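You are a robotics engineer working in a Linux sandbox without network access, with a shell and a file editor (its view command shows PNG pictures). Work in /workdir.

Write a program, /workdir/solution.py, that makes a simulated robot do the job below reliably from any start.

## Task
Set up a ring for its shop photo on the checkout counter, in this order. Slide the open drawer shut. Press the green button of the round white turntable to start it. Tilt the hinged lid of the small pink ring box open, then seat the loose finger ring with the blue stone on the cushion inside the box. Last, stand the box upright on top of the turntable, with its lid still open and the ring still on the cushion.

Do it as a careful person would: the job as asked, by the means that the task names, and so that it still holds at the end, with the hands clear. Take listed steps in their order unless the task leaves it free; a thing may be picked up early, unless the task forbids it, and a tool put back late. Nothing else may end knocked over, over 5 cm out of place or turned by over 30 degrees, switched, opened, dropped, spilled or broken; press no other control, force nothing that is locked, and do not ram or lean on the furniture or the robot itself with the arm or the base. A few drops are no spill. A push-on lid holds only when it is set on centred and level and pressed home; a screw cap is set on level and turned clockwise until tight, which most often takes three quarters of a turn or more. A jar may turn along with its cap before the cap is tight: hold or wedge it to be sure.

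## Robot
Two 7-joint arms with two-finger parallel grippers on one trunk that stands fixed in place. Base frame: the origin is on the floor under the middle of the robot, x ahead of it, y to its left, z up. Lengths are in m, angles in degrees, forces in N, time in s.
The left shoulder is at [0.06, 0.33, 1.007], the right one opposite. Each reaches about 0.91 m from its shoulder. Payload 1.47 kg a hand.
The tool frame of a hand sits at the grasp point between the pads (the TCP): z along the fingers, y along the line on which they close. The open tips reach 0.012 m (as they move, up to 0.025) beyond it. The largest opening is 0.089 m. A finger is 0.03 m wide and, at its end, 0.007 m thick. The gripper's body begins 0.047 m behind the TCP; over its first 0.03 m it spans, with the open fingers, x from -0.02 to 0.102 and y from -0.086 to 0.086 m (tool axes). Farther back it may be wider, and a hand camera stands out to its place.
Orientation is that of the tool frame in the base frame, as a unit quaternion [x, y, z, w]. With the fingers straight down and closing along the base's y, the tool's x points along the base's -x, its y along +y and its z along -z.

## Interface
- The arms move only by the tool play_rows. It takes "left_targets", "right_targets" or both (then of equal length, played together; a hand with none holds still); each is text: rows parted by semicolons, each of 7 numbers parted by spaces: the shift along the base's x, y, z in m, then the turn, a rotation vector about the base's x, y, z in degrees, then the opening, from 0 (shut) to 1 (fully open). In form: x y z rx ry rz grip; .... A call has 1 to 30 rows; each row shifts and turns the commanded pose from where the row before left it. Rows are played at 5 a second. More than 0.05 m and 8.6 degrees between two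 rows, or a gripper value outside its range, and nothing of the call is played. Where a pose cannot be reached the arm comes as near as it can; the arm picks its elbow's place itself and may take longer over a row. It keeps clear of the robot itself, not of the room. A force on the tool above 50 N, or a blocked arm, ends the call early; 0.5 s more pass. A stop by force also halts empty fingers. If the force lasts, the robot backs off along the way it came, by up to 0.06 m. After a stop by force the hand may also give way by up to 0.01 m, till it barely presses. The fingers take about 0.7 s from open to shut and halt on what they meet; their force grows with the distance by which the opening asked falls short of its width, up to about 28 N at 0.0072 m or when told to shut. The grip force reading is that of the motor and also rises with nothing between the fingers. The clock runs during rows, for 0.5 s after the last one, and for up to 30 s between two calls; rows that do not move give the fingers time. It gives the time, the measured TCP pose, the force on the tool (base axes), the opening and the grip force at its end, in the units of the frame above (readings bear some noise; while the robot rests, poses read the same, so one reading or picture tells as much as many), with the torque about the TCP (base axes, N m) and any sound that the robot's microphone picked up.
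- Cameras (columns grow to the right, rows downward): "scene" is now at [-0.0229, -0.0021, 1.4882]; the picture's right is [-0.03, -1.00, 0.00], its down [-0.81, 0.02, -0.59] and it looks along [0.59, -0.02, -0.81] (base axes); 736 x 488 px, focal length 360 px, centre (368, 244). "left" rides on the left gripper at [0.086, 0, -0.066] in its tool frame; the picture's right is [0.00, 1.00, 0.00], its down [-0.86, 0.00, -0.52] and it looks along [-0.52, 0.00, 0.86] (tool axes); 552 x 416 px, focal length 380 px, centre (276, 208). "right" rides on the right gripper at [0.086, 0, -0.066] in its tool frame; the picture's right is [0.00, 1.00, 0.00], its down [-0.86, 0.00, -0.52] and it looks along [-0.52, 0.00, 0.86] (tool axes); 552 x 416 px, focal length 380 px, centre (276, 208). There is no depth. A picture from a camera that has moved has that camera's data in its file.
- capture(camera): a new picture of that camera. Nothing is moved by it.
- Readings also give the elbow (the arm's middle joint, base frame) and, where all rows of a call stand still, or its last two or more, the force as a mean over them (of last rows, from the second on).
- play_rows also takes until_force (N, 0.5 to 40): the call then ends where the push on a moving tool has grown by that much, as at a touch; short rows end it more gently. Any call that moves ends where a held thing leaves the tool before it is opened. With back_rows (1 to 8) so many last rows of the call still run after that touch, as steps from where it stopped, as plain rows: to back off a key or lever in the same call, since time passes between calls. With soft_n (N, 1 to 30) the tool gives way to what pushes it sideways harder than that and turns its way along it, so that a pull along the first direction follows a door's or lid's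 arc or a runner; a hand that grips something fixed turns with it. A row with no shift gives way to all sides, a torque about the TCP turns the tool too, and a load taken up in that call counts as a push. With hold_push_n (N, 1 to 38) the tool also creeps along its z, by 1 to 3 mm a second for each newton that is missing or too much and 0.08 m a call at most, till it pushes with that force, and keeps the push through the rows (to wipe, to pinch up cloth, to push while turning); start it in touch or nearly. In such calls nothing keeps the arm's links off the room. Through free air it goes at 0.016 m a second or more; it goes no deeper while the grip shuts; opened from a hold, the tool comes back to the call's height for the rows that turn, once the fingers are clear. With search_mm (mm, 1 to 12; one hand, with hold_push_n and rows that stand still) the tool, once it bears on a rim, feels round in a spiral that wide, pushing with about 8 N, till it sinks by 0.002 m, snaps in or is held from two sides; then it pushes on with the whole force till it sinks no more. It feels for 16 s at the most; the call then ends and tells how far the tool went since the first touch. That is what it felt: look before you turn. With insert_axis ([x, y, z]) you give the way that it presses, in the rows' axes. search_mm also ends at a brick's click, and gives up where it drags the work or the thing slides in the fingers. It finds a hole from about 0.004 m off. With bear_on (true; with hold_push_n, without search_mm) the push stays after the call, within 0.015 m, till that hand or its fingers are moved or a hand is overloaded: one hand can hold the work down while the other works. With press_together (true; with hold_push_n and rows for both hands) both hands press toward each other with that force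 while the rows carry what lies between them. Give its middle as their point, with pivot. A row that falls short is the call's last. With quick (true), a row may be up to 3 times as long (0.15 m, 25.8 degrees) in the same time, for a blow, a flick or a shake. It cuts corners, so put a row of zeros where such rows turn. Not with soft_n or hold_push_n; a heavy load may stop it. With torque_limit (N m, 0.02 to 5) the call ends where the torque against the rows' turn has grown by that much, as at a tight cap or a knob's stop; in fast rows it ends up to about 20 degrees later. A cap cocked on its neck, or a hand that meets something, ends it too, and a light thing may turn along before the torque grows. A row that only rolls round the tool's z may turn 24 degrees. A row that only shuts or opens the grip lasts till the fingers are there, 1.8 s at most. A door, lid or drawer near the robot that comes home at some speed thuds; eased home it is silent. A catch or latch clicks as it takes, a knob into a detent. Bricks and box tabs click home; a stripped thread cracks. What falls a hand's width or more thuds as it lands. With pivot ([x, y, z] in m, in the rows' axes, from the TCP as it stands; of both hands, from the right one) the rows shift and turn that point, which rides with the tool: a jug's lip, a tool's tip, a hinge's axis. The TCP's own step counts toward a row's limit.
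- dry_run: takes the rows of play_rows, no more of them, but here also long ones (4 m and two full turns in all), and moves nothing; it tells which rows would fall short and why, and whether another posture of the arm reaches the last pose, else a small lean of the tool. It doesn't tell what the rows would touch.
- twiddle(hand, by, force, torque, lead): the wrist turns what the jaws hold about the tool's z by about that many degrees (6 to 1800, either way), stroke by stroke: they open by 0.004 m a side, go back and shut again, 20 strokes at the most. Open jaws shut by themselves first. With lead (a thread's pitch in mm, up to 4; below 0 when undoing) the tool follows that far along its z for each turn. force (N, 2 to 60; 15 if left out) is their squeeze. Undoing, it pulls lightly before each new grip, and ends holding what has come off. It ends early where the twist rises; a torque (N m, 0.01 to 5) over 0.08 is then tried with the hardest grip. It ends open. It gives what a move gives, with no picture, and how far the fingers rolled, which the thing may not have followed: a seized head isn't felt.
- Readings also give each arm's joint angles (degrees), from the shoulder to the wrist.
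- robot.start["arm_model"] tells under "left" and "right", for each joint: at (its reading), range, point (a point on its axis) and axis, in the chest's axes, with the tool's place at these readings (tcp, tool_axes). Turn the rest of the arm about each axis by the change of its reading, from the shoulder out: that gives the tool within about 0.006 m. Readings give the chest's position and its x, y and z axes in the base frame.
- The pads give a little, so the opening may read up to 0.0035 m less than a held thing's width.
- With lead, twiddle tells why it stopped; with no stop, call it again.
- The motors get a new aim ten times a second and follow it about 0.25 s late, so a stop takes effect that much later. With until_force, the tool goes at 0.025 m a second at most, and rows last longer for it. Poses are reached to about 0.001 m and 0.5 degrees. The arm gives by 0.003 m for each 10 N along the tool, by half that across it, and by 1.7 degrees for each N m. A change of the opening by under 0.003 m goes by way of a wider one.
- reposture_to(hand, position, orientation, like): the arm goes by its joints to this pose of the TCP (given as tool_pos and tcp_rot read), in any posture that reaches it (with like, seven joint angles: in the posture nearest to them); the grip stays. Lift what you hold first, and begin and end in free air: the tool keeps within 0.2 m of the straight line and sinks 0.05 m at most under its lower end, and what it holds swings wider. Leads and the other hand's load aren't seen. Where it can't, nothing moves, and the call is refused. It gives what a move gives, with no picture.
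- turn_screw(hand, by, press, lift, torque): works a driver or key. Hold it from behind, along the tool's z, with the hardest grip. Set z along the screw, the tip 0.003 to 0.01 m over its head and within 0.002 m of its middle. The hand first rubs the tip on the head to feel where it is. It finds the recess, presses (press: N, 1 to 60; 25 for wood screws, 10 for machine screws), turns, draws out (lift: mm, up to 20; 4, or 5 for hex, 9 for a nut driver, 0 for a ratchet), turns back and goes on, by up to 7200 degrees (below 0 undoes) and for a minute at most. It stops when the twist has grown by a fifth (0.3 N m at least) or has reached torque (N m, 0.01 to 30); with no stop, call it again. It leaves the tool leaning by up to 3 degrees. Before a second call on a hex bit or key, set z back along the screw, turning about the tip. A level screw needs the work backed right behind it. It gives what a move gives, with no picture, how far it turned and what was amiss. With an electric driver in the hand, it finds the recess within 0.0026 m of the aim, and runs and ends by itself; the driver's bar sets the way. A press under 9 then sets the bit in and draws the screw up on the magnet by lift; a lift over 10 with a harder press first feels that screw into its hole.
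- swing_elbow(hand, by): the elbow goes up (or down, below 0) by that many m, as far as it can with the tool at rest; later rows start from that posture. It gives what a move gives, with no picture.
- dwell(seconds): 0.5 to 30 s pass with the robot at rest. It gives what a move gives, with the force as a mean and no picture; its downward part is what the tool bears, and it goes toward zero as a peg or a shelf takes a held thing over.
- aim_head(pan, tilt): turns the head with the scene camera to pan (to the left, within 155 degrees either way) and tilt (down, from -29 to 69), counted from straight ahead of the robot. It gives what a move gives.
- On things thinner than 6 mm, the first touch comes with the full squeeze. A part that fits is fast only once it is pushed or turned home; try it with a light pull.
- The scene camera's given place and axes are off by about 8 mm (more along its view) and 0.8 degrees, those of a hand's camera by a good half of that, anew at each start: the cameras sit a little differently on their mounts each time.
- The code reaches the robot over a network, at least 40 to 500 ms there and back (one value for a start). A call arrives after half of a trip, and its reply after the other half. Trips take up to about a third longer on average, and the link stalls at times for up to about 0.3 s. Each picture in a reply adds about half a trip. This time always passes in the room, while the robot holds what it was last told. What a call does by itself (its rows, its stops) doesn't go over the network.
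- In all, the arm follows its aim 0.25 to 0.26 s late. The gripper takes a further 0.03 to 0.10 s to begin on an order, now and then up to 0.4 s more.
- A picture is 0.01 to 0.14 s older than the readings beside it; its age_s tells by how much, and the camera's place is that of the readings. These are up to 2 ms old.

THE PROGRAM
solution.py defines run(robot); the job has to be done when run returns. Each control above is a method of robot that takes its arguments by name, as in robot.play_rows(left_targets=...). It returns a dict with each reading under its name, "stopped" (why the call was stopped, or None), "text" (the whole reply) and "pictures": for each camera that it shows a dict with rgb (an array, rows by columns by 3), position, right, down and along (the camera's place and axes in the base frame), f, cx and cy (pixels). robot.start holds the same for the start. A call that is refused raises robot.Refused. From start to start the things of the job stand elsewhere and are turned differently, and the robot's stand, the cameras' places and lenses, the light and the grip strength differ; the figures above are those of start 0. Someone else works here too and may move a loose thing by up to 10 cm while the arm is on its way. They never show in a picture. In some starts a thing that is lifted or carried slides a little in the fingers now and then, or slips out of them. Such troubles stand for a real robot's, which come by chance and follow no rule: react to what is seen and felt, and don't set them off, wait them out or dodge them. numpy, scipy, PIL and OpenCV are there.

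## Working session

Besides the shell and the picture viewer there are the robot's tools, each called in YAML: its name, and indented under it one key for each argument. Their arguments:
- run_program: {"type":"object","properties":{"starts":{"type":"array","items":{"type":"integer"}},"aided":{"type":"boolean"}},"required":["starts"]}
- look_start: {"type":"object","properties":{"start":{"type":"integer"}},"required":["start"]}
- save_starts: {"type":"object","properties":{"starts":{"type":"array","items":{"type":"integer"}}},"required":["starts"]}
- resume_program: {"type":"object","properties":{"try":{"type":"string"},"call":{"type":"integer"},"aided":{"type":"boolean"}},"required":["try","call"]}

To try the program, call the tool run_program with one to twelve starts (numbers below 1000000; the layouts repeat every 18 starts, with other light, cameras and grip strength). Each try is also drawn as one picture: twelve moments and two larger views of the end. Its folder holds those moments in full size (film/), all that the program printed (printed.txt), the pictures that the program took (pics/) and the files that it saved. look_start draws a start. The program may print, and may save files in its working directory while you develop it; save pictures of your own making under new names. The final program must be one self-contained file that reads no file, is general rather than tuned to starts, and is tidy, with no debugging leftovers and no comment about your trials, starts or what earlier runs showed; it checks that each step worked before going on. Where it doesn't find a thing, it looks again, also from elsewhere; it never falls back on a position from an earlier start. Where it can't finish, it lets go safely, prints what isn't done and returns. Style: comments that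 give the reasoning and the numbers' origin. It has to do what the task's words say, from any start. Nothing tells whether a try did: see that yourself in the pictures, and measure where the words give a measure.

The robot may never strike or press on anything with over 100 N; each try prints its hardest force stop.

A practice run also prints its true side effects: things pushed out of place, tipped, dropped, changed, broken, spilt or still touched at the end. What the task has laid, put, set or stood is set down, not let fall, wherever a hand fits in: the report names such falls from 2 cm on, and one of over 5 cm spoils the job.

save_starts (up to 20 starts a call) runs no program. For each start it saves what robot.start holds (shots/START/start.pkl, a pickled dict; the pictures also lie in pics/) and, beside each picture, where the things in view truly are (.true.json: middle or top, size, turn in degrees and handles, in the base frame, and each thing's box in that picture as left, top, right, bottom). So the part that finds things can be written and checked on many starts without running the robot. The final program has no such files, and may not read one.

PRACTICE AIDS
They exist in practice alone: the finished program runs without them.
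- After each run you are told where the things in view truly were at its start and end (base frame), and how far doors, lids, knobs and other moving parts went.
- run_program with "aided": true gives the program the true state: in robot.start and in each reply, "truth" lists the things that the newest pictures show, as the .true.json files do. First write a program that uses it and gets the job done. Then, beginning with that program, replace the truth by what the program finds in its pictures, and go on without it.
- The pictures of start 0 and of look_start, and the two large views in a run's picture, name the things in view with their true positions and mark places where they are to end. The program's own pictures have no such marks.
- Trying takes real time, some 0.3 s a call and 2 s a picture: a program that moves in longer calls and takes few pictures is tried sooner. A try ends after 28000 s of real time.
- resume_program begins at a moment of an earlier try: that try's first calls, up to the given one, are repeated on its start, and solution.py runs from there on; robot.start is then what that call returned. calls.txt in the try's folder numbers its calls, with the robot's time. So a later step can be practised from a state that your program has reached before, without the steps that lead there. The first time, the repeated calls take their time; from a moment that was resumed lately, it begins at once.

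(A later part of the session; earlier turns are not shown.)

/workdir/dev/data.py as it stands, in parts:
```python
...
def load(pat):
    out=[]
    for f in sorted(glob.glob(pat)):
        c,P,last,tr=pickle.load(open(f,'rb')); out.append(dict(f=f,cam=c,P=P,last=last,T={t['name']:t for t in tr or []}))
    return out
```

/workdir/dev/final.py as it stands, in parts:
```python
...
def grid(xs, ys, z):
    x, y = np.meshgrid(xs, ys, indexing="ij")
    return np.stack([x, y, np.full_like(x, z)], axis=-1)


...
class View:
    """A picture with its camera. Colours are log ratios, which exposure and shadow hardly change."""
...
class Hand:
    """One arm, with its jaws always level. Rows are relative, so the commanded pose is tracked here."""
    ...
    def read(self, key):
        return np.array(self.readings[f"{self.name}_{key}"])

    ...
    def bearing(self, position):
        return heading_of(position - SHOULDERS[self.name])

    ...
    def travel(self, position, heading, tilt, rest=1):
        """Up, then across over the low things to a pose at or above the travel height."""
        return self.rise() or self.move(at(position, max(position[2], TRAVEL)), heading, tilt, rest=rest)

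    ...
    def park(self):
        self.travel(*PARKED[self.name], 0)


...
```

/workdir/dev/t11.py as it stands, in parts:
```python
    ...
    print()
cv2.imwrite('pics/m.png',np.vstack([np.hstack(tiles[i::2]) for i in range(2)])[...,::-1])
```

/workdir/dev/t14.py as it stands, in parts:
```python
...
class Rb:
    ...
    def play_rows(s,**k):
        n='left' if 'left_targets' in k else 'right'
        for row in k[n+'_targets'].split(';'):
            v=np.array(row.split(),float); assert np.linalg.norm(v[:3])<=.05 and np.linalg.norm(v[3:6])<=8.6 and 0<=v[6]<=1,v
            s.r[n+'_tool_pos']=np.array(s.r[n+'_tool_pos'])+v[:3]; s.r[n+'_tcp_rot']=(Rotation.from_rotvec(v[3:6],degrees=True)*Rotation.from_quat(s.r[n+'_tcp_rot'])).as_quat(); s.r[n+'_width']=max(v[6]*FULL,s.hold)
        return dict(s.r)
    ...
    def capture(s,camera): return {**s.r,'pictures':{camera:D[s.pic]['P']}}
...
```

```bash
cd /workdir && cp dev/final.py dev/final_v1.py && cat > solution.py <<'E'
import numpy as np
def run(robot):
    def show(tag,r):
        o=robot.capture(camera='right')
        t={x['name']:x for x in o['truth']} if isinstance(o['truth'],list) else o['truth']
        print(tag,r['time'],r['right_tool_pos'],r['right_width'],r['right_grip_force'],r['right_wrist_torque'],r['stopped'],[(k,v.get('centre'),v.get('tilt'),v.get('now')) for k,v in t.items() if 'ring box' in k and 'cush' not in k or 'solit' in k])
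    show('s',robot.start)
    for i in range(5):
        r=robot.play_rows(right_targets='0 0 0.006 0 0 0 0; 0 0 0.006 0 0 0 0')
        show(i,r)
E
grep -n "truth" dev/aided.py | head -5; sed -n 1,45p runs/013_start155/log.txt | grep "err" | cut -c1-150
```

```text
55:        s.robot=robot; s.truth={}; s.note(robot.start); s.n=0; s.L,s.R=Hand(s,'left'),Hand(s,'right')
58:        for t in o.get('truth') or []: s.truth[t['name']]=t
63:        pickle.dump((c,P,{k:v for k,v in s.last.items() if k not in('pictures','text','truth','arm_model')},o.get('truth')),open(f'v{s.n:02d}_{name}.pkl','wb'))
64:        t=s.truth; l=t['pink ring box lid']; x=t['ring box']; r=t.get('blue solitaire ring',{})
67:    def box(s): x=s.truth['ring box']; return np.array(x['centre']),x['yaw']-90
   4.7 [0.2497, 0.5021, 1.15] h-60 t0 err [-0.3, 2.1, 0.0] F [0.3, 0.7, 0.0] w 0.0889 [-3, -44, -21, 120, -15, 102, -81]  
   8.6 [0.2508, -0.4198, 1.1471] h90 t0 err [0.8, 0.2, -2.9] F [0.7, -0.3, 0.6] w 0.0887 [25, -55, -21, 124, -18, 109, -84]  
   14.4 [0.335, -0.0653, 0.981] h180 t-10 err [1.2, 2.7, 1.0] F [-0.2, 0.0, 0.5] w 0.0002 [63, -23, -13, 139, -15, 59, -122]  
   16.7 [0.3362, -0.0674, 0.8634] h180 t-10 err [2.4, 0.6, -0.5] F [0.3, -0.7, -0.2] w 0.0002 [61, -12, -15, 150, -18, 36, -120]  
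   20.6 [0.3341, -0.0664, 0.8079] h180 t-10 err [0.3, 1.6, -1.0] F [-0.5, 0.1, 1.0] w 0.0002 [60, -3, -15, 152, -20, 24, -117]  
   26.1 [0.4387, -0.0671, 0.8037] h180 t-35 err [0.6, 0.9, -1.2] F [-1.9, 0.0, -0.3] w 0.0002 [57, 10, -21, 142, -88, 16, -59]  
   29.1 [0.4748, -0.067, 0.8034] h180 t-35 err [-73.3, 1.0, -1.5] F [-1.1, -0.7, 1.4] w 0.0002 [57, 14, -26, 136, -86, 12, -63] stopped in row 11 (rig
   30.8 [0.4242, -0.0666, 0.804] h180 t-35 err [-0.6, 0.4, 0.6] F [-0.3, -0.7, 0.0] w 0.0002 [61, 8, -23, 144, -88, 18, -59]  
   33.3 [0.424, -0.0669, 1.0313] h180 t0 err [-0.8, 0.1, 1.3] F [-0.2, -0.4, 0.1] w 0.0002 [62, -6, -25, 113, -3, 73, -142]  
   39.9 [0.7434, -0.0084, 1.0898] h25 t31 err [0.6, -1.5, 0.7] F [0.6, 0.4, -0.3] w 0.0887 [50, 44, -48, 57, 40, 61, -16]  
   . find_mount_error (V3,[0.7434, -0.0084, 1.0898],arr,0.0887) = ([0.0017, -0.0019, 0.0027],0.6697)
   42.9 [0.7305, 0.0028, 1.0907] h27 t31 err [0.7, -1.6, 1.6] F [0.3, 1.0, -0.1] w 0.0887 [54, 43, -52, 60, 41, 60, -17]  
   46.6 [0.5724, 0.1204, 1.0612] h41 t31 err [-0.8, -2.3, 2.1] F [0.5, 0.0, 0.4] w 0.0887 [84, 27, -54, 89, 33, 46, -19]  
   51.1 [0.5661, -0.0902, 1.0618] h26 t31 err [-1.0, -2.1, 2.7] F [-0.2, 0.5, 0.6] w 0.0887 [96, -15, -66, 119, -24, 38, 16]  
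   55.6 [0.628, 0.0296, 1.0145] h32 t31 err [0.5, -1.2, 0.4] F [-0.2, -0.3, -0.8] w 0.0887 [165, -29, -123, 97, -38, 40, 23]  
   59.2 [0.6754, 0.0473, 0.9846] h-0 t25 err [-0.7, -2.1, 4.6] F [0.2, 0.3, -0.1] w 0.0002 [175, -68, -89, 69, -92, 87, 63]  
   61.1 [0.6742, 0.0465, 0.9406] h-0 t25 err [-1.9, -2.9, 4.0] F [0.5, 0.6, -0.6] w 0.0002 [173, -71, -92, 74, -94, 83, 66]  
   64.4 [0.6744, 0.0469, 0.901] h-0 t25 err [-1.7, -2.5, 4.4] F [-0.1, -0.6, 0.1] w 0.0002 [172, -73, -94, 76, -96, 80, 68]  
   67.6 [0.6928, 0.0479, 0.9014] h2 t25 err [-8.3, -1.4, 4.8] F [-1.2, -0.1, -0.6] w 0.0002 [175, -74, -95, 70, -96, 79, 65] stopped in row 12 (right 
   69.2 [0.6773, 0.0481, 0.8965] h2 t25 err [1.2, -1.3, -0.1] F [-0.4, 0.2, 0.7] w 0.0002 [173, -73, -95, 75, -96, 79, 68]  
```

resume_program:
  try: "013_start146"
  call: 102
  aided: true

```text
start 146: the program ran to its end; ended at 249 s after 11 calls; force stops 0; side effects: ring box lid is still touched; picture: runs/014_start146/film.png
truly, at the start (base frame, m): earring cards drawer middle [0.412, 0.047, 0.739], slid to 0.12 (shut 0.0, open 0.338); photo turntable button middle [0.567, 0.05, 0.88], slid to -0.0 (shut 0.0, open 0.002); pink ring box lid middle [0.432, -0.016, 0.895], turned to -0.0 degrees (shut 0.0, open 95.0); blue solitaire ring middle [0.728, -0.097, 0.863], turned -29.0 degrees; pink ring box cushion top [0.432, -0.016, 0.882], turned 91.0 degrees; ring box middle [0.432, -0.016, 0.871], turned 91.0 degrees; photo turntable top [0.67, 0.05, 0.91], turned -90.0 degrees; earring sleeve middle [0.41, -0.23, 0.862], turned -90.0 degrees; rubber stamp middle [0.44, 0.25, 0.899], turned -90.0 degrees; bag sealer arm middle [0.625, -0.23, 0.996], turned to 24.0 degrees (shut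 24.0, open -1.0); earring sleeve middle [0.41, -0.33, 0.862], turned -90.0 degrees; ink pad middle [0.57, 0.25, 0.868], turned -90.0 degrees; blank gift card middle [0.44, 0.39, 0.86], turned -90.0 degrees; bag sealer middle [0.65, -0.214, 0.907], turned -90.0 degrees; oval drop earring card middle [0.37, -0.17, 0.742], turned -90.0 degrees; three-bead earring card middle [0.37, -0.108, 0.742], turned -90.0 degrees
truly, at the end (base frame, m): earring cards drawer middle [0.532, 0.047, 0.739], slid to -0.0 (shut 0.0, open 0.338); photo turntable button middle [0.569, 0.05, 0.88], slid to -0.0 (shut 0.0, open 0.002); pink ring box lid middle [0.399, -0.039, 0.952], turned to 95.0 degrees (shut 0.0, open 95.0); blue solitaire ring middle [0.449, -0.009, 0.863], turned -45.0 degrees; pink ring box cushion top [0.422, -0.026, 0.912], turned 120.0 degrees; ring box middle [0.418, -0.028, 0.902], turned 120.0 degrees; photo turntable top [0.672, 0.05, 0.91], turned 93.0 degrees; earring sleeve middle [0.41, -0.23, 0.862], turned -90.0 degrees; triangle earring card middle [0.42, -0.046, 0.742], turned -90.0 degrees; oval drop earring card middle [0.42, 0.016, 0.742], turned -90.0 degrees; oval drop earring card middle [0.42, -0.108, 0.742], turned -90.0 degrees; kite earring card middle [0.42, 0.078, 0.742], turned -90.0 degrees; photo turntable plate middle [0.672, 0.05, 0.906], turned to 8103.3 degrees (shut 0.0, open 360.0); photo turntable middle [0.672, 0.05, 0.88], turned -90.0 degrees; rubber stamp middle [0.44, 0.25, 0.899], turned -90.0 degrees; flower earring card middle [0.42, 0.14, 0.742], turned -90.0 degrees
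truly, parts that move: earring cards drawer slides from 0 (shut) to 338 (open) mm: 120 at the start, -0 to 120 on the way, -0 at the end; photo turntable button slides from 0 (shut) to 2 (open) mm: -0 at the start, -0 to 0.3 on the way, -0 at the end; pink ring box lid turns from 0 (shut) to 95 (open) degrees: -0 at the start, -0 to 95 on the way, 95 at the end; bag sealer arm turns from 24 (shut) to -1 (open) degrees: 24 at the start, 24 to 24 on the way, 24 at the end; photo turntable plate turns from 0 (shut) to 360 (open) degrees: -0 at the start, -0 to 8103.3 on the way, 8103.3 at the end
s 238.4 [0.4043, -0.0356, 0.9202] 0.0497 27.9 [0.0, -0.02, 0.05] None [('pink ring box lid', [0.405, -0.035, 0.908], None, 95.0), ('blue solitaire ring', [0.439, -0.015, 0.885], 0, None), ('ring box', [0.439, -0.014, 0.871], 0, None)]
0 240.4 [0.4035, -0.0361, 0.9322] 0.0497 27.9 [0.0, 0.01, 0.01] None [('pink ring box lid', [0.404, -0.036, 0.92], None, 95.0), ('blue solitaire ring', [0.439, -0.015, 0.897], 0, None), ('ring box', [0.438, -0.015, 0.883], 0, None)]
1 242.4 [0.4035, -0.0359, 0.9432] 0.0497 27.9 [-0.03, 0.01, -0.01] None [('pink ring box lid', [0.404, -0.035, 0.931], None, 95.0), ('blue solitaire ring', [0.439, -0.015, 0.909], 0, None), ('ring box', [0.438, -0.014, 0.894], 0, None)]
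2 244.5 [0.4038, -0.0357, 0.9556] 0.0512 0.3 [0.01, 0.0, -0.02] None [('pink ring box lid', [0.399, -0.038, 0.929], None, 92.1), ('blue solitaire ring', [0.45, -0.01, 0.864], 5, None), ('ring box', [0.418, -0.027, 0.88], 21, None)]
3 246.4 [0.4035, -0.0358, 0.9681] 0.0504 28.0 [0.0, 0.02, -0.02] None [('pink ring box lid', [0.399, -0.039, 0.941], None, 95.0), ('blue solitaire ring', [0.449, -0.009, 0.863], 0, None), ('ring box', [0.417, -0.028, 0.89], 24, None)]
4 248.4 [0.4041, -0.0361, 0.9796] 0.0504 28.0 [-0.01, -0.02, 0.01] None [('pink ring box lid', [0.399, -0.039, 0.953], None, 95.0), ('blue solitaire ring', [0.449, -0.009, 0.863], 0, None), ('ring box', [0.418, -0.028, 0.902], 24, None)]
```

```bash
cd /workdir && cat > dev/fk.py <<'E'
import pickle,re,sys,numpy as np
from scipy.spatial.transform import Rotation as R
S=pickle.load(open('/workdir/shots/0/start.pkl','rb')); M=S['arm_model']['right']
J=M['joints'] if isinstance(M,dict) and 'joints' in M else M
def chain(q):
    Rm=np.eye(3); t=np.zeros(3); pts=[]
    for j,a in zip(J,q):
        p=Rm@np.array(j['point'])+t; ax=Rm@np.array(j['axis']); pts.append(p+[0,0,1.007])
        r=R.from_rotvec(ax*np.radians(a-j['at'])).as_matrix(); Rm=r@Rm; t=r@(t-p)+p
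    return np.array(pts)
if __name__=='__main__':
    for l in open(sys.argv[1]):
        m=re.match(r'\s+([\d.]+) (\[.*?\]) (h\S+ t\S+) err (\[.*?\]).* w \S+ (\[.*?\])',l)
        if m and float(sys.argv[2])<=float(m[1])<=float(sys.argv[3]):
            q=eval(m[5]); print(m[1],m[2],m[3],m[4],q,'elbow',chain(q)[3].round(2))
E
python3 -c "
import pickle
S=pickle.load(open('/workdir/shots/0/start.pkl','rb')); M=S['arm_model']['right']
print([ (j['range']) for j in M['joints']], S['right_elbow'])"; python3 dev/fk.py runs/013_start155/log.txt 30 125; grep -h "stopped in row" runs/013_start155/log.txt | head -1 | cut -c120-; cat runs/013_start155/printed.txt
```

```text
12, -63] stopped in row 11 (right hand): the force on the tool changed by as much as was asked; the commanded pose now  
Stopped because the ring box isn't to be seen upright on the counter. Not done: open the lid; seat the ring; stand the box on the turntable.Traceback (most recent call last):
  File "<string>", line 4, in <module>
    print([ (j['range']) for j in M['joints']], S['right_elbow'])
                                  ~^^^^^^^^^^
KeyError: 'joints'
Traceback (most recent call last):
  File "/workdir/dev/fk.py", line 15, in <module>
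    q=eval(m[5]); print(m[1],m[2],m[3],m[4],q,'elbow',chain(q)[3].round(2))
                                                      ~~~~~^^^
  File "/workdir/dev/fk.py", line 8, in chain
    p=Rm@np.array(j['point'])+t; ax=Rm@np.array(j['axis']); pts.append(p+[0,0,1.007])
                  ~^^^^^^^^^
TypeError: string indices must be integers, not 'str'
```

```bash
cd /workdir && python3 -c "
import pickle
S=pickle.load(open('/workdir/shots/0/start.pkl','rb')); M=S['arm_model']['right']
print(M, S['right_elbow'])"
```

```text
{'at': [53.34, -17.12, -14.7, 115.36, -4.33, 81.24, -140.05], 'range': [[-175.0, 175.0], [-116.0, 118.0], [-175.0, 175.0], [-3.0, 181.0], [-175.0, 175.0], [-95.0, 178.0], [-175.0, 175.0]], 'point': [[0.06, -0.33, 0.0], [0.06, -0.33, 0.0], [0.0085, -0.3992, 0.28], [0.0482, -0.3682, 0.295], [0.3205, -0.1479, 0.3192], [0.3205, -0.1479, 0.3192], [0.3788, -0.0991, 0.2222]], 'axis': [[0.0, 0.0, 1.0], [-0.8022, 0.597, 0.0], [-0.1757, -0.2361, 0.9557], [-0.6311, 0.7721, 0.0747], [0.7579, 0.6343, -0.1521], [-0.6418, 0.7669, 0.0], [0.0001, 0.0001, -1.0]], 'slides': [False, False, False, False, False, False, False], 'tcp': [0.3788, -0.0991, 0.0724], 'tool_axes': [[-1.0, 0.0005, -0.0001], [0.0005, 1.0, 0.0001], [0.0001, 0.0001, -1.0]]} [0.0461, -0.3674, 1.2999]
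```

```bash
cd /workdir && sed -i "s/^J=.*/J=[dict(at=a,point=p,axis=x) for a,p,x in zip(M['at'],M['point'],M['axis'])]/" dev/fk.py && python3 dev/fk.py runs/013_start155/log.txt 30 125 | cut -c1-130; echo; python3 dev/fk.py runs/013_start150/log.txt 180 300 | awk 'NR%3==0' | cut -c1-130
```

```text
30.8 [0.4242, -0.0666, 0.804] h180 t-35 [-0.6, 0.4, 0.6] [61, 8, -23, 144, -88, 18, -59] elbow [ 0.12 -0.26  1.29]
33.3 [0.424, -0.0669, 1.0313] h180 t0 [-0.8, 0.1, 1.3] [62, -6, -25, 113, -3, 73, -142] elbow [ 0.09 -0.33  1.3 ]
39.9 [0.7434, -0.0084, 1.0898] h25 t31 [0.6, -1.5, 0.7] [50, 44, -48, 57, 40, 61, -16] elbow [ 0.24 -0.18  1.19]
42.9 [0.7305, 0.0028, 1.0907] h27 t31 [0.7, -1.6, 1.6] [54, 43, -52, 60, 41, 60, -17] elbow [ 0.22 -0.17  1.2 ]
46.6 [0.5724, 0.1204, 1.0612] h41 t31 [-0.8, -2.3, 2.1] [84, 27, -54, 89, 33, 46, -19] elbow [ 0.12 -0.17  1.25]
51.1 [0.5661, -0.0902, 1.0618] h26 t31 [-1.0, -2.1, 2.7] [96, -15, -66, 119, -24, 38, 16] elbow [ 0.11 -0.38  1.3 ]
55.6 [0.628, 0.0296, 1.0145] h32 t31 [0.5, -1.2, 0.4] [165, -29, -123, 97, -38, 40, 23] elbow [ 0.23 -0.33  1.25]
59.2 [0.6754, 0.0473, 0.9846] h-0 t25 [-0.7, -2.1, 4.6] [175, -68, -89, 69, -92, 87, 63] elbow [ 0.33 -0.3   1.12]
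61.1 [0.6742, 0.0465, 0.9406] h-0 t25 [-1.9, -2.9, 4.0] [173, -71, -92, 74, -94, 83, 66] elbow [ 0.34 -0.31  1.1 ]
64.4 [0.6744, 0.0469, 0.901] h-0 t25 [-1.7, -2.5, 4.4] [172, -73, -94, 76, -96, 80, 68] elbow [ 0.35 -0.32  1.09]
67.6 [0.6928, 0.0479, 0.9014] h2 t25 [-8.3, -1.4, 4.8] [175, -74, -95, 70, -96, 79, 65] elbow [ 0.35 -0.3   1.08]
69.2 [0.6773, 0.0481, 0.8965] h2 t25 [1.2, -1.3, -0.1] [173, -73, -95, 75, -96, 79, 68] elbow [ 0.35 -0.31  1.09]
71.1 [0.6781, 0.0483, 0.9712] h2 t25 [2.0, -1.1, -8.8] [175, -68, -92, 69, -92, 84, 63] elbow [ 0.34 -0.3   1.12]
73.6 [0.7297, 0.0035, 1.0799] h27 t31 [-0.1, -0.9, -9.2] [170, -67, -82, 59, -87, 80, 26] elbow [ 0.33 -0.33  1.13]
78.8 [0.5273, -0.1463, 0.9843] h21 t31 [-1.0, 0.2, -9.8] [116, -76, -67, 132, -88, 77, 52] elbow [ 0.23 -0.56  1.1 ]
84.4 [0.5657, -0.1334, 0.9706] h110 t0 [0.6, -1.6, -9.4] [144, -73, -74, 93, -71, 105, -48] elbow [ 0.31 -0.45  1.11]
86.3 [0.5666, -0.1336, 0.9268] h110 t0 [1.5, -1.8, -8.8] [142, -76, -77, 98, -74, 100, -47] elbow [ 0.31 -0.46  1.09]
89.5 [0.5662, -0.1342, 0.8904] h110 t0 [1.1, -2.4, -10.2] [141, -79, -80, 100, -77, 98, -46] elbow [ 0.31 -0.47  1.07]
91.3 [0.5662, -0.1342, 0.8905] h110 t0 [1.1, -2.4, -10.1] [141, -79, -80, 100, -77, 98, -46] elbow [ 0.31 -0.47  1.07]
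92.8 [0.5654, -0.1329, 0.9052] h110 t0 [0.3, -1.1, -10.4] [142, -77, -79, 99, -76, 99, -47] elbow [ 0.31 -0.46  1.08]
95.3 [0.5638, -0.0222, 0.9056] h110 t0 [0.8, -1.2, -10.0] [160, -75, -83, 87, -76, 98, -42] elbow [ 0.34 -0.38  1.09]
96.8 [0.5633, -0.0221, 0.905] h117 t0 [0.3, -1.1, -10.6] [160, -76, -82, 87, -77, 99, -48] elbow [ 0.34 -0.38  1.08]
99.7 [0.5635, -0.0225, 0.8904] h117 t-0 [0.5, -1.5, -2.2] [160, -77, -83, 88, -77, 97, -48] elbow [ 0.34 -0.38  1.08]
101.1 [0.5635, -0.0226, 0.8904] h117 t-0 [0.0, -0.1, 0.0] [160, -77, -83, 88, -77, 97, -48] elbow [ 0.34 -0.38  1.08]
103.5 [0.564, -0.0226, 0.9815] h117 t-0 [0.5, -0.1, 1.5] [163, -69, -79, 78, -71, 104, -51] elbow [ 0.33 -0.36  1.12]
107.8 [0.53, -0.0414, 0.9949] h32 t31 [0.9, 0.4, 0.8] [132, -71, -71, 122, -87, 74, 49] elbow [ 0.28 -0.5   1.12]
113.7 [0.5616, -0.021, 0.9808] h27 t-18 [0.1, -0.4, 0.8] [49, 53, -47, 44, 33, 111, -8] elbow [ 0.26 -0.16  1.15]
115.4 [0.5614, -0.0206, 0.9488] h27 t-18 [-0.1, -0.0, 1.3] [53, 52, -47, 52, 32, 105, -10] elbow [ 0.24 -0.15  1.16]
118.5 [0.5623, -0.0212, 0.9125] h27 t-18 [0.8, -0.6, -0.0] [56, 53, -49, 58, 34, 100, -12] elbow [ 0.24 -0.14  1.16]
119.7 [0.5623, -0.0212, 0.9126] h27 t-18 [0.8, -0.6, 0.1] [56, 53, -49, 58, 34, 100, -12] elbow [ 0.24 -0.14  1.16]
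121.3 [0.5623, -0.0213, 0.9128] h27 t-18 [0.8, -0.7, 0.3] [56, 53, -49, 58, 34, 100, -12] elbow [ 0.24 -0.14  1.16]
124.1 [0.5615, -0.021, 0.9127] h27 t-18 [0.0, -0.4, 3.2] [56, 53, -49, 59, 34, 100, -12] elbow [ 0.24 -0.14  1.16]

184.2 [0.4285, 0.0086, 0.912] h32 t-22 [1.0, -1.2, 0.0] [1, 38, 54, 88, -21, 90, 26] elbow [ 0.26 -0.28  1.22]
189.1 [0.4286, 0.009, 0.9796] h32 t-22 [0.1, 0.4, -0.4] [3, 35, 54, 80, -18, 99, 25] elbow [ 0.25 -0.28  1.23]
200.4 [0.4287, 0.0059, 0.9358] h-58 t0 [0.4, -1.5, 0.2] [-66, -41, 92, 111, 43, 73, 70] elbow [ 0.03 -0.13  1.23]
207.0 [0.4293, 0.0071, 0.9149] h-58 t0 [1.0, -0.3, -0.7] [-67, -42, 94, 112, 45, 70, 69] elbow [ 0.03 -0.13  1.22]
217.5 [0.4274, 0.008, 0.9012] h121 t-0 [-0.5, -0.0, 8.6] [-84, -17, 122, 116, 18, 56, -91] elbow [ 0.09 -0.21  1.28]
224.6 [0.399, -0.0197, 0.9938] h43 t31 [0.3, -0.8, -0.3] [-108, 24, 150, 145, -25, 27, 18] elbow [ 0.06 -0.41  1.29]
233.7 [0.4299, 0.0059, 0.9111] h32 t-22 [1.0, 0.4, -0.9] [-111, -31, 143, 88, 18, 89, -3] elbow [ 0.16 -0.17  1.24]
239.2 [0.43, 0.0056, 0.9112] h32 t-22 [1.1, 0.1, 2.2] [-111, -31, 143, 88, 18, 89, -3] elbow [ 0.16 -0.17  1.24]
244.7 [0.4309, 0.0056, 0.912] h32 t-22 [1.0, 0.0, 0.2] [-110, -32, 142, 88, 19, 89, -4] elbow [ 0.16 -0.16  1.23]
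251.2 [0.3991, -0.021, 0.9943] h42 t31 [-0.0, 0.5, 0.2] [-105, 25, 147, 145, -29, 27, 21] elbow [ 0.07 -0.42  1.29]
262.1 [0.4308, 0.0044, 0.9014] h-58 t0 [0.8, 0.5, 0.8] [-108, -12, 148, 116, 7, 55, 94] elbow [ 0.12 -0.24  1.28]
266.7 [0.4296, 0.0079, 0.9167] h-58 t0 [1.7, -0.1, 1.1] [-107, -11, 147, 114, 7, 57, 95] elbow [ 0.12 -0.24  1.29]
276.4 [0.4285, 0.0082, 0.9018] h122 t0 [0.0, 0.0, 0.0] [-106, -12, 146, 116, 8, 54, -85] elbow [ 0.12 -0.24  1.28]
286.9 [0.4305, 0.0065, 0.9802] h32 t-22 [0.6, -0.0, 0.2] [-114, -28, 145, 80, 16, 99, -1] elbow [ 0.16 -0.18  1.25]
292.8 [0.43, 0.0056, 0.9122] h32 t-22 [0.1, -0.9, 0.2] [-113, -30, 146, 88, 17, 89, -2] elbow [ 0.16 -0.17  1.24]
299.3 [0.4265, 0.0045, 0.9169] h32 t-10 [1.0, 0.7, 3.2] [-105, -19, 142, 104, 13, 72, 0] elbow [ 0.13 -0.21  1.27]
```

```bash
cd /workdir && cat > dev/t15.py <<'E'
import sys,pickle,numpy as np,cv2
sys.path.insert(0,'dev'); from final import *
import matplotlib; matplotlib.use('Agg'); import matplotlib.pyplot as plt
G=['012_start127/v12','013_start146/v11','013_start150/v15','013_start150/v21','013_start150/v63']
T=['013_start144/v11','013_start152/v11','013_start155/v12','013_start160/v15','013_start150/v12']
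fig,ax=plt.subplots(2,5,figsize=(17,7))
for r,L in enumerate((G,T)):
  for c,n in enumerate(L):
    v=View(pickle.load(open(f'runs/{n}.pkl','rb'))); rows=np.arange(120,300)
    for im,k,sc in((v.pink,'pink',1),(v.red,'red',1),(v.light-3.6,'light',1)):
        ax[r,c].plot(rows,np.median(im[120:300,236:316],axis=1),label=k)
    ax[r,c].set_title(n); ax[r,c].set_ylim(-.2,.8); ax[r,c].grid()
ax[0,0].legend(); plt.tight_layout(); plt.savefig('pics/m.png',dpi=80)
E
python3 dev/t15.py 2>&1 | tail -3
```

```text
    import matplotlib; matplotlib.use('Agg'); import matplotlib.pyplot as plt
    ^^^^^^^^^^^^^^^^^
ModuleNotFoundError: No module named 'matplotlib'
```

View /workdir/pics/m.png

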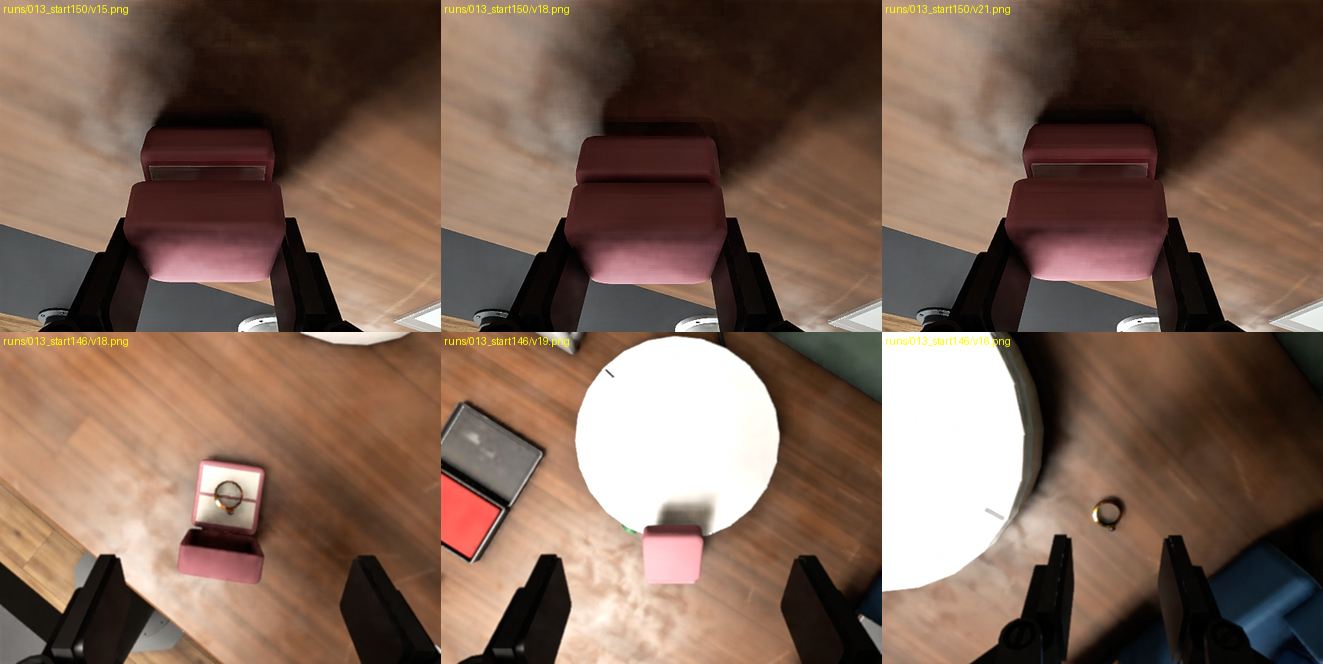

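```bash
cd /workdir && cat > dev/t15.py <<'E'
import sys,pickle,numpy as np,cv2
sys.path.insert(0,'dev'); from final import *
G=['012_start127/v12','013_start146/v11','013_start150/v15','013_start150/v21','013_start150/v63']
T=['013_start144/v11','013_start152/v11','013_start155/v12','013_start160/v15','013_start150/v12']
W=np.full((560,1400,3),255,np.uint8)
for r,L in enumerate((G,T)):
  for c,n in enumerate(L):
    v=View(pickle.load(open(f'runs/{n}.pkl','rb'))); rows=np.arange(130,260)
    o=np.array([c*280+10,r*280+210])
    for y in (0,.2,.4,.6): cv2.line(W,(o[0],int(o[1]-y*280)),(o[0]+260,int(o[1]-y*280)),(200,200,200))
    for im,col in((v.pink,(255,0,255)),(v.red,(0,0,255)),(v.light-3.6,(0,0,0))):
        p=np.median(im[130:260,236:316],axis=1)
        cv2.polylines(W,[np.c_[o[0]+2*(rows-130),o[1]-280*p].astype(np.int32)],False,col)
    cv2.putText(W,n,(o[0],o[1]+55),0,.5,(0,0,0))
cv2.imwrite('pics/m.png',W)
E
python3 dev/t15.py 2>&1 | tail -3
```

```text
(no output)
```

View /workdir/pics/m.png

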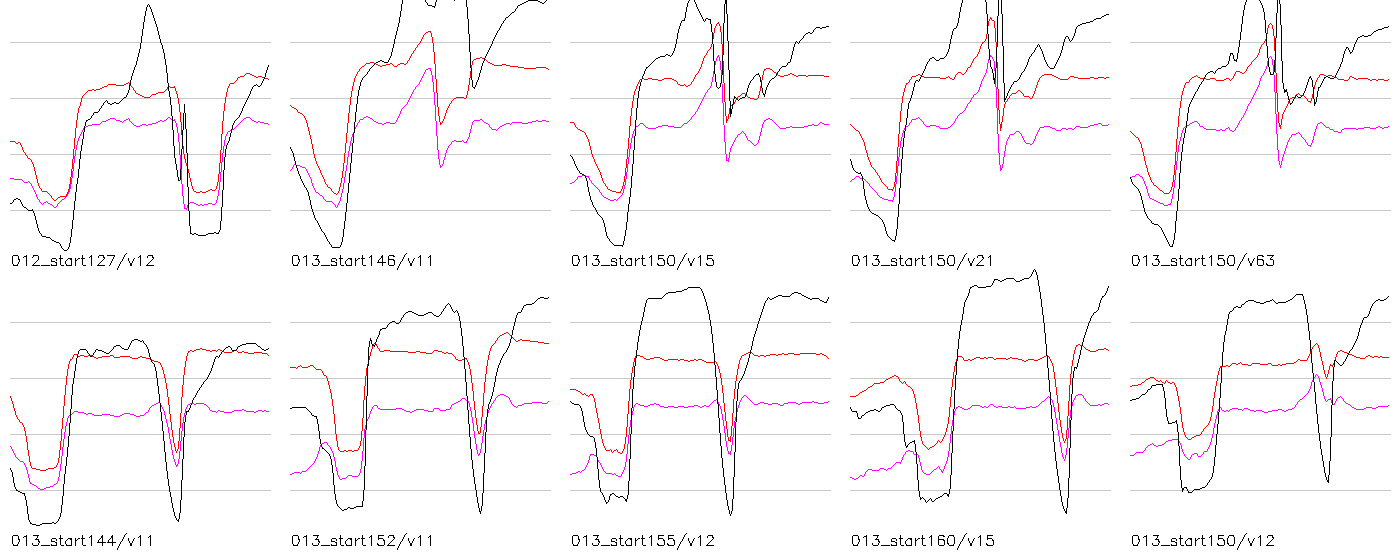

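```bash
cd /workdir && cat dev/final.py > solution.py && cat >> solution.py <<'E'
def run(robot):
    h=Hand(robot,'right',robot.start); Hand(robot,'left',robot.start).park(); h.park()
    def show(t): print(t,h.readings['time'],((h.read('tool_pos')-h.position)*1000).round(1),h.read('joint angles').round(),h.read('elbow').round(3),h.readings['stopped'])
    def sw(by=0.3):
        try:
            h.readings=robot.swing_elbow(hand='right',by=by); show('  swing'); 
        except robot.Refused as e: print('refused',e)
    for i,(p,hd,t) in enumerate([((.42,-.067,1.03),180,0),((.743,-.008,1.09),25,31),((.572,.12,1.06),41,31),((.566,-.09,1.06),26,31),((.628,.03,1.03),32,31),((.43,0,1.03),-58,0),((.43,0,1.03),122,0),((.4,-.02,1.03),42,31),((.4,-.02,1.03),122,30),((.7,.03,1.05),30,30)]):
        h.travel(np.array(p),hd,t); show(i); sw()
        if i==1: print(h.readings['text'][:300])
E
```

```text
(no output)
```

run_program:
  starts: [11]
  aided: true

```text
start 11: the program ran to its end; ended at 65 s after 22 calls; force stops 0; side effects: none; picture: runs/015_start11/film.png
truly, at the start (base frame, m): earring cards drawer middle [0.562, 0.047, 0.739], slid to 0.12 (shut 0.0, open 0.338); photo turntable button middle [0.717, 0.05, 0.88], slid to -0.0 (shut 0.0, open 0.002); pink ring box lid middle [0.565, -0.131, 0.895], turned to -0.0 degrees (shut 0.0, open 95.0); blue solitaire ring middle [0.638, -0.103, 0.863], turned 82.0 degrees; pink ring box cushion top [0.565, -0.131, 0.882], turned -70.0 degrees; ring box middle [0.565, -0.131, 0.871], turned -70.0 degrees; photo turntable top [0.82, 0.05, 0.91], turned -90.0 degrees; rubber stamp middle [0.59, 0.25, 0.899], turned -90.0 degrees; earring sleeve middle [0.56, -0.23, 0.862], turned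 -90.0 degrees; flower earring card middle [0.45, 0.14, 0.742], turned -90.0 degrees; stud earring card middle [0.45, 0.202, 0.742], turned -90.0 degrees; earring sleeve middle [0.56, -0.33, 0.862], turned -90.0 degrees; kite earring card middle [0.45, 0.078, 0.742], turned -90.0 degrees; two-bead earring card middle [0.45, 0.264, 0.742], turned -90.0 degrees; blank gift card middle [0.59, 0.39, 0.86], turned -90.0 degrees; star earring card middle [0.52, 0.14, 0.742], turned -90.0 degrees
truly, at the end (base frame, m): earring cards drawer middle [0.562, 0.047, 0.739], slid to 0.12 (shut 0.0, open 0.338); photo turntable button middle [0.717, 0.05, 0.88], slid to -0.0 (shut 0.0, open 0.002); pink ring box lid middle [0.565, -0.131, 0.895], turned to -0.0 degrees (shut 0.0, open 95.0); blue solitaire ring middle [0.638, -0.103, 0.863], turned 82.0 degrees; pink ring box cushion top [0.565, -0.131, 0.882], turned -70.0 degrees; ring box middle [0.565, -0.131, 0.871], turned -70.0 degrees; photo turntable top [0.82, 0.05, 0.91], turned -90.0 degrees; photo turntable plate middle [0.82, 0.05, 0.906], turned to -0.0 degrees (shut 0.0, open 360.0); photo turntable middle [0.82, 0.05, 0.88], turned -90.0 degrees; ink pad middle [0.72, 0.25, 0.868], turned -90.0 degrees; rubber stamp middle [0.59, 0.25, 0.899], turned -90.0 degrees; bag sealer middle [0.8, -0.214, 0.907], turned -90.0 degrees; earring sleeve middle [0.56, -0.23, 0.862], turned -90.0 degrees; flower earring card middle [0.52, 0.016, 0.742], turned -90.0 degrees; two-bead earring card middle [0.52, 0.078, 0.742], turned -90.0 degrees; four-bead earring card middle [0.52, -0.046, 0.742], turned -90.0 degrees
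truly, parts that move: earring cards drawer slides from 0 (shut) to 338 (open) mm: 120 at the start, 120 to 120 on the way, 120 at the end; photo turntable button slides from 0 (shut) to 2 (open) mm: -0 at the start, -0 to -0 on the way, -0 at the end; pink ring box lid turns from 0 (shut) to 95 (open) degrees: -0 at the start, -0 to -0 on the way, -0 at the end; photo turntable plate turns from 0 (shut) to 360 (open) degrees: -0 at the start, -0 to -0 on the way, -0 at the end; bag sealer arm turns from 24 (shut) to -1 (open) degrees: 24 at the start, 24 to 24 on the way, 24 at the end
0 13.2 [0.3 2.3 1.4] [  70.   -7.  -32.  113.   -4.   74. -140.] [ 0.092 -0.33   1.303] None
  swing 14.6 [0.2 2.1 1.6] [  70.   -7.  -32.  113.   -4.   74. -140.] [ 0.089 -0.333  1.305] None
1 20.7 [ 1.2  1.8 -0.4] [ 52.  46. -52.  56.  42.  62. -16.] [ 0.238 -0.173  1.19 ] None
  swing 22.3 [ 1.2  1.8 -0.1] [ 45.  41. -36.  57.  28.  58. -11.] [ 0.24  -0.194  1.202] None
time: 22.3
left_tool_pos: [0.2501, 0.4992, 1.1503]
left_tcp_rot: [0.866, -0.499, 0.001, 0.002]
left_wrist_force: [-0.5, -0.1, -0.1]
left_wrist_torque: [-0.02, 0.02, -0.04]
left_width: 0.0889
left_grip_force: 0.1
left_joint angles: [13.5, -49.6, -27.2, 119.0, -21.0, 106.2, -71.0]
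left_elbow: [-0.1194
2 25.1 [ 0.8  1.9 -0.2] [ 69.  21. -33.  90.  17.  42. -10.] [ 0.139 -0.204  1.264] None
  swing 26.3 [ 1.1  1.4 -0.2] [ 69.  21. -33.  90.  17.  42. -10.] [ 0.139 -0.204  1.264] None
3 29.2 [1.7 0.8 0.3] [ 66.  -7. -40. 119.  -7.  35.   4.] [ 0.095 -0.341  1.299] None
  swing 30.4 [1.6 0.7 0.2] [ 66.  -7. -40. 120.  -7.  35.   4.] [ 0.095 -0.341  1.299] None
4 32.8 [-0.1  1.1  0.6] [ 65.  21. -37.  96.  20.  37. -12.] [ 0.15  -0.214  1.266] None
  swing 34.5 [-0.4  1.   0.8] [ 46.  18. -15.  97.   7.  36.  -3.] [ 0.167 -0.242  1.271] None
5 38.9 [0.4 2.4 0.8] [ 64.   4. -23. 102.   2.  75.  99.] [ 0.11  -0.275  1.297] None
  swing 40.1 [0.6 2.4 0.8] [ 64.   4. -23. 102.   2.  75.  99.] [ 0.111 -0.275  1.297] None
6 46.7 [ 1.3  2.6 -0.2] [ 54.   4. -12. 102.   1.  74. -80.] [ 0.11  -0.28   1.297] None
  swing 48.0 [ 1.2  2.6 -0.2] [ 54.   4. -12. 102.   1.  74. -80.] [ 0.11  -0.28   1.297] None
7 52.0 [ 0.9  1.7 -0.6] [ 45. -24.  -3. 142.  -3.  31.   3.] [ 0.013 -0.378  1.295] None
  swing 53.2 [ 1.1  1.8 -0.6] [ 45. -23.  -3. 142.  -3.  31.   3.] [ 0.013 -0.381  1.298] None
8 57.3 [0.8 1.3 0.4] [  76.   -6.  -46.  115.   28.   72. -101.] [ 0.101 -0.33   1.302] None
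  swing 58.5 [0.6 1.4 0.5] [  76.   -6.  -46.  115.   28.   72. -101.] [ 0.101 -0.33   1.302] None
9 62.6 [ 1.7  1.  -0.1] [ 63.  43. -55.  70.  45.  55. -22.] [ 0.198 -0.152  1.202] None
  swing 64.5 [1.7 1.2 0.4] [ 46.  33. -24.  72.  18.  48. -10.] [ 0.215 -0.202  1.227] None
```

```bash
cd /workdir && cat dev/final.py > solution.py && cat >> solution.py <<'E'
def run(robot):
    h=Hand(robot,'right',robot.start); Hand(robot,'left',robot.start).park(); h.park()
    def show(t): print(t,h.readings['time'],((h.read('tool_pos')-h.position)*1000).round(1).tolist(),h.read('joint angles').round().tolist(),h.read('elbow').round(3).tolist(),h.readings['stopped'])
    def sw():
        q=h.read('joint angles'); like=[h.bearing(h.position),q[1],0,q[3],0,q[5],q[6]]
        if abs(q[2])<20: return
        try:
            h.readings=robot.reposture_to(hand='right',position=h.position.tolist(),orientation=Rotation.from_matrix(h.rotation).as_quat().tolist(),like=[float(v) for v in like]); show('  rep'); 
        except robot.Refused as e: print('refused',e)
    for i,(p,hd,t,do) in enumerate([((.42,-.067,1.03),180,0,0),((.743,-.008,1.09),25,31,1),((.572,.12,1.06),41,31,1),((.43,0,1.03),-58,0,0),((.43,0,1.03),122,0,0),((.4,-.02,1.0),42,31,1),((.4,-.02,1.03),122,30,0),((.7,.03,1.05),30,30,1),((.4,.1,1.03),-58,30,0),((.4,.1,1.0),50,31,1)]):
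        h.travel(np.array(p),hd,t); show(i)
        if do: sw()
E
```

```text
(no output)
```

run_program:
  starts: [11]
  aided: true

```text
start 11: the program ran to its end; ended at 61 s after 15 calls; force stops 0; side effects: none; picture: runs/016_start11/film.png
truly, at the start (base frame, m): earring cards drawer middle [0.562, 0.047, 0.739], slid to 0.12 (shut 0.0, open 0.338); photo turntable button middle [0.717, 0.05, 0.88], slid to -0.0 (shut 0.0, open 0.002); pink ring box lid middle [0.565, -0.131, 0.895], turned to -0.0 degrees (shut 0.0, open 95.0); blue solitaire ring middle [0.638, -0.103, 0.863], turned 82.0 degrees; pink ring box cushion top [0.565, -0.131, 0.882], turned -70.0 degrees; ring box middle [0.565, -0.131, 0.871], turned -70.0 degrees; photo turntable top [0.82, 0.05, 0.91], turned -90.0 degrees; rubber stamp middle [0.59, 0.25, 0.899], turned -90.0 degrees; earring sleeve middle [0.56, -0.23, 0.862], turned -90.0 degrees; flower earring card middle [0.45, 0.14, 0.742], turned -90.0 degrees; stud earring card middle [0.45, 0.202, 0.742], turned -90.0 degrees; earring sleeve middle [0.56, -0.33, 0.862], turned -90.0 degrees; kite earring card middle [0.45, 0.078, 0.742], turned -90.0 degrees; two-bead earring card middle [0.45, 0.264, 0.742], turned -90.0 degrees; blank gift card middle [0.59, 0.39, 0.86], turned -90.0 degrees; star earring card middle [0.52, 0.14, 0.742], turned -90.0 degrees
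truly, at the end (base frame, m): earring cards drawer middle [0.562, 0.047, 0.739], slid to 0.12 (shut 0.0, open 0.338); photo turntable button middle [0.717, 0.05, 0.88], slid to -0.0 (shut 0.0, open 0.002); pink ring box lid middle [0.565, -0.131, 0.895], turned to -0.0 degrees (shut 0.0, open 95.0); blue solitaire ring middle [0.638, -0.103, 0.863], turned 82.0 degrees; pink ring box cushion top [0.565, -0.131, 0.882], turned -70.0 degrees; ring box middle [0.565, -0.131, 0.871], turned -70.0 degrees; rubber stamp middle [0.59, 0.25, 0.899], turned -90.0 degrees; kite earring card middle [0.45, 0.078, 0.742], turned -90.0 degrees; flower earring card middle [0.45, 0.14, 0.742], turned -90.0 degrees; oval drop earring card middle [0.45, 0.016, 0.742], turned -90.0 degrees; stud earring card middle [0.45, 0.202, 0.742], turned -90.0 degrees; two-bead earring card middle [0.52, 0.078, 0.742], turned -90.0 degrees; star earring card middle [0.52, 0.14, 0.742], turned -90.0 degrees; flower earring card middle [0.52, 0.016, 0.742], turned -90.0 degrees; triangle earring card middle [0.45, -0.046, 0.742], turned -90.0 degrees; kite earring card middle [0.52, 0.202, 0.742], turned -90.0 degrees
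truly, parts that move: earring cards drawer slides from 0 (shut) to 338 (open) mm: 120 at the start, 120 to 120 on the way, 120 at the end; photo turntable button slides from 0 (shut) to 2 (open) mm: -0 at the start, -0 to -0 on the way, -0 at the end; pink ring box lid turns from 0 (shut) to 95 (open) degrees: -0 at the start, -0 to -0 on the way, -0 at the end; photo turntable plate turns from 0 (shut) to 360 (open) degrees: -0 at the start, -0 to -0 on the way, -0 at the end; bag sealer arm turns from 24 (shut) to -1 (open) degrees: 24 at the start, 24 to 24 on the way, 24 at the end
0 13.2 [0.5, 1.7, 1.7] [70.0, -7.0, -31.0, 113.0, -4.0, 73.0, -140.0] [0.091, -0.332, 1.303] None
1 19.3 [0.9, 1.2, -0.4] [52.0, 45.0, -52.0, 56.0, 43.0, 61.0, -16.0] [0.234, -0.171, 1.191] None
  rep 21.5 [-0.2, 0.4, -0.4] [33.0, 37.0, -13.0, 58.0, 10.0, 55.0, -4.0] [0.246, -0.222, 1.208] None
2 24.4 [1.1, -0.1, 0.2] [47.0, 18.0, -7.0, 91.0, 3.0, 40.0, -1.0] [0.16, -0.23, 1.271] None
3 29.0 [-1.1, -0.7, -0.2] [59.0, 3.0, -18.0, 103.0, 1.0, 74.0, 99.0] [0.111, -0.282, 1.297] None
4 35.6 [-0.6, -0.4, 0.0] [50.0, 3.0, -8.0, 103.0, 0.0, 74.0, -81.0] [0.108, -0.285, 1.299] None
5 39.6 [-1.2, -1.0, 0.8] [37.0, -22.0, 6.0, 146.0, 4.0, 25.0, -2.0] [0.007, -0.365, 1.298] None
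6 43.7 [-0.8, -1.2, -0.5] [61.0, -5.0, -32.0, 115.0, 29.0, 72.0, -102.0] [0.093, -0.328, 1.3] None
7 47.9 [-0.3, 0.3, -1.2] [59.0, 38.0, -45.0, 72.0, 36.0, 51.0, -18.0] [0.197, -0.17, 1.217] None
  rep 49.6 [-0.4, 0.4, 0.2] [38.0, 31.0, -12.0, 73.0, 9.0, 47.0, -5.0] [0.221, -0.219, 1.23] None
8 53.9 [-1.3, 0.3, 1.4] [85.0, 29.0, -31.0, 74.0, -13.0, 93.0, 114.0] [0.103, -0.15, 1.24] None
9 58.7 [-0.1, -0.1, 0.5] [85.0, -5.0, -33.0, 129.0, -9.0, 25.0, 8.0] [0.091, -0.318, 1.301] None
  rep 60.5 [0.1, -0.1, -0.2] [55.0, -4.0, -3.0, 129.0, -3.0, 24.0, 4.0] [0.078, -0.308, 1.305] None
```

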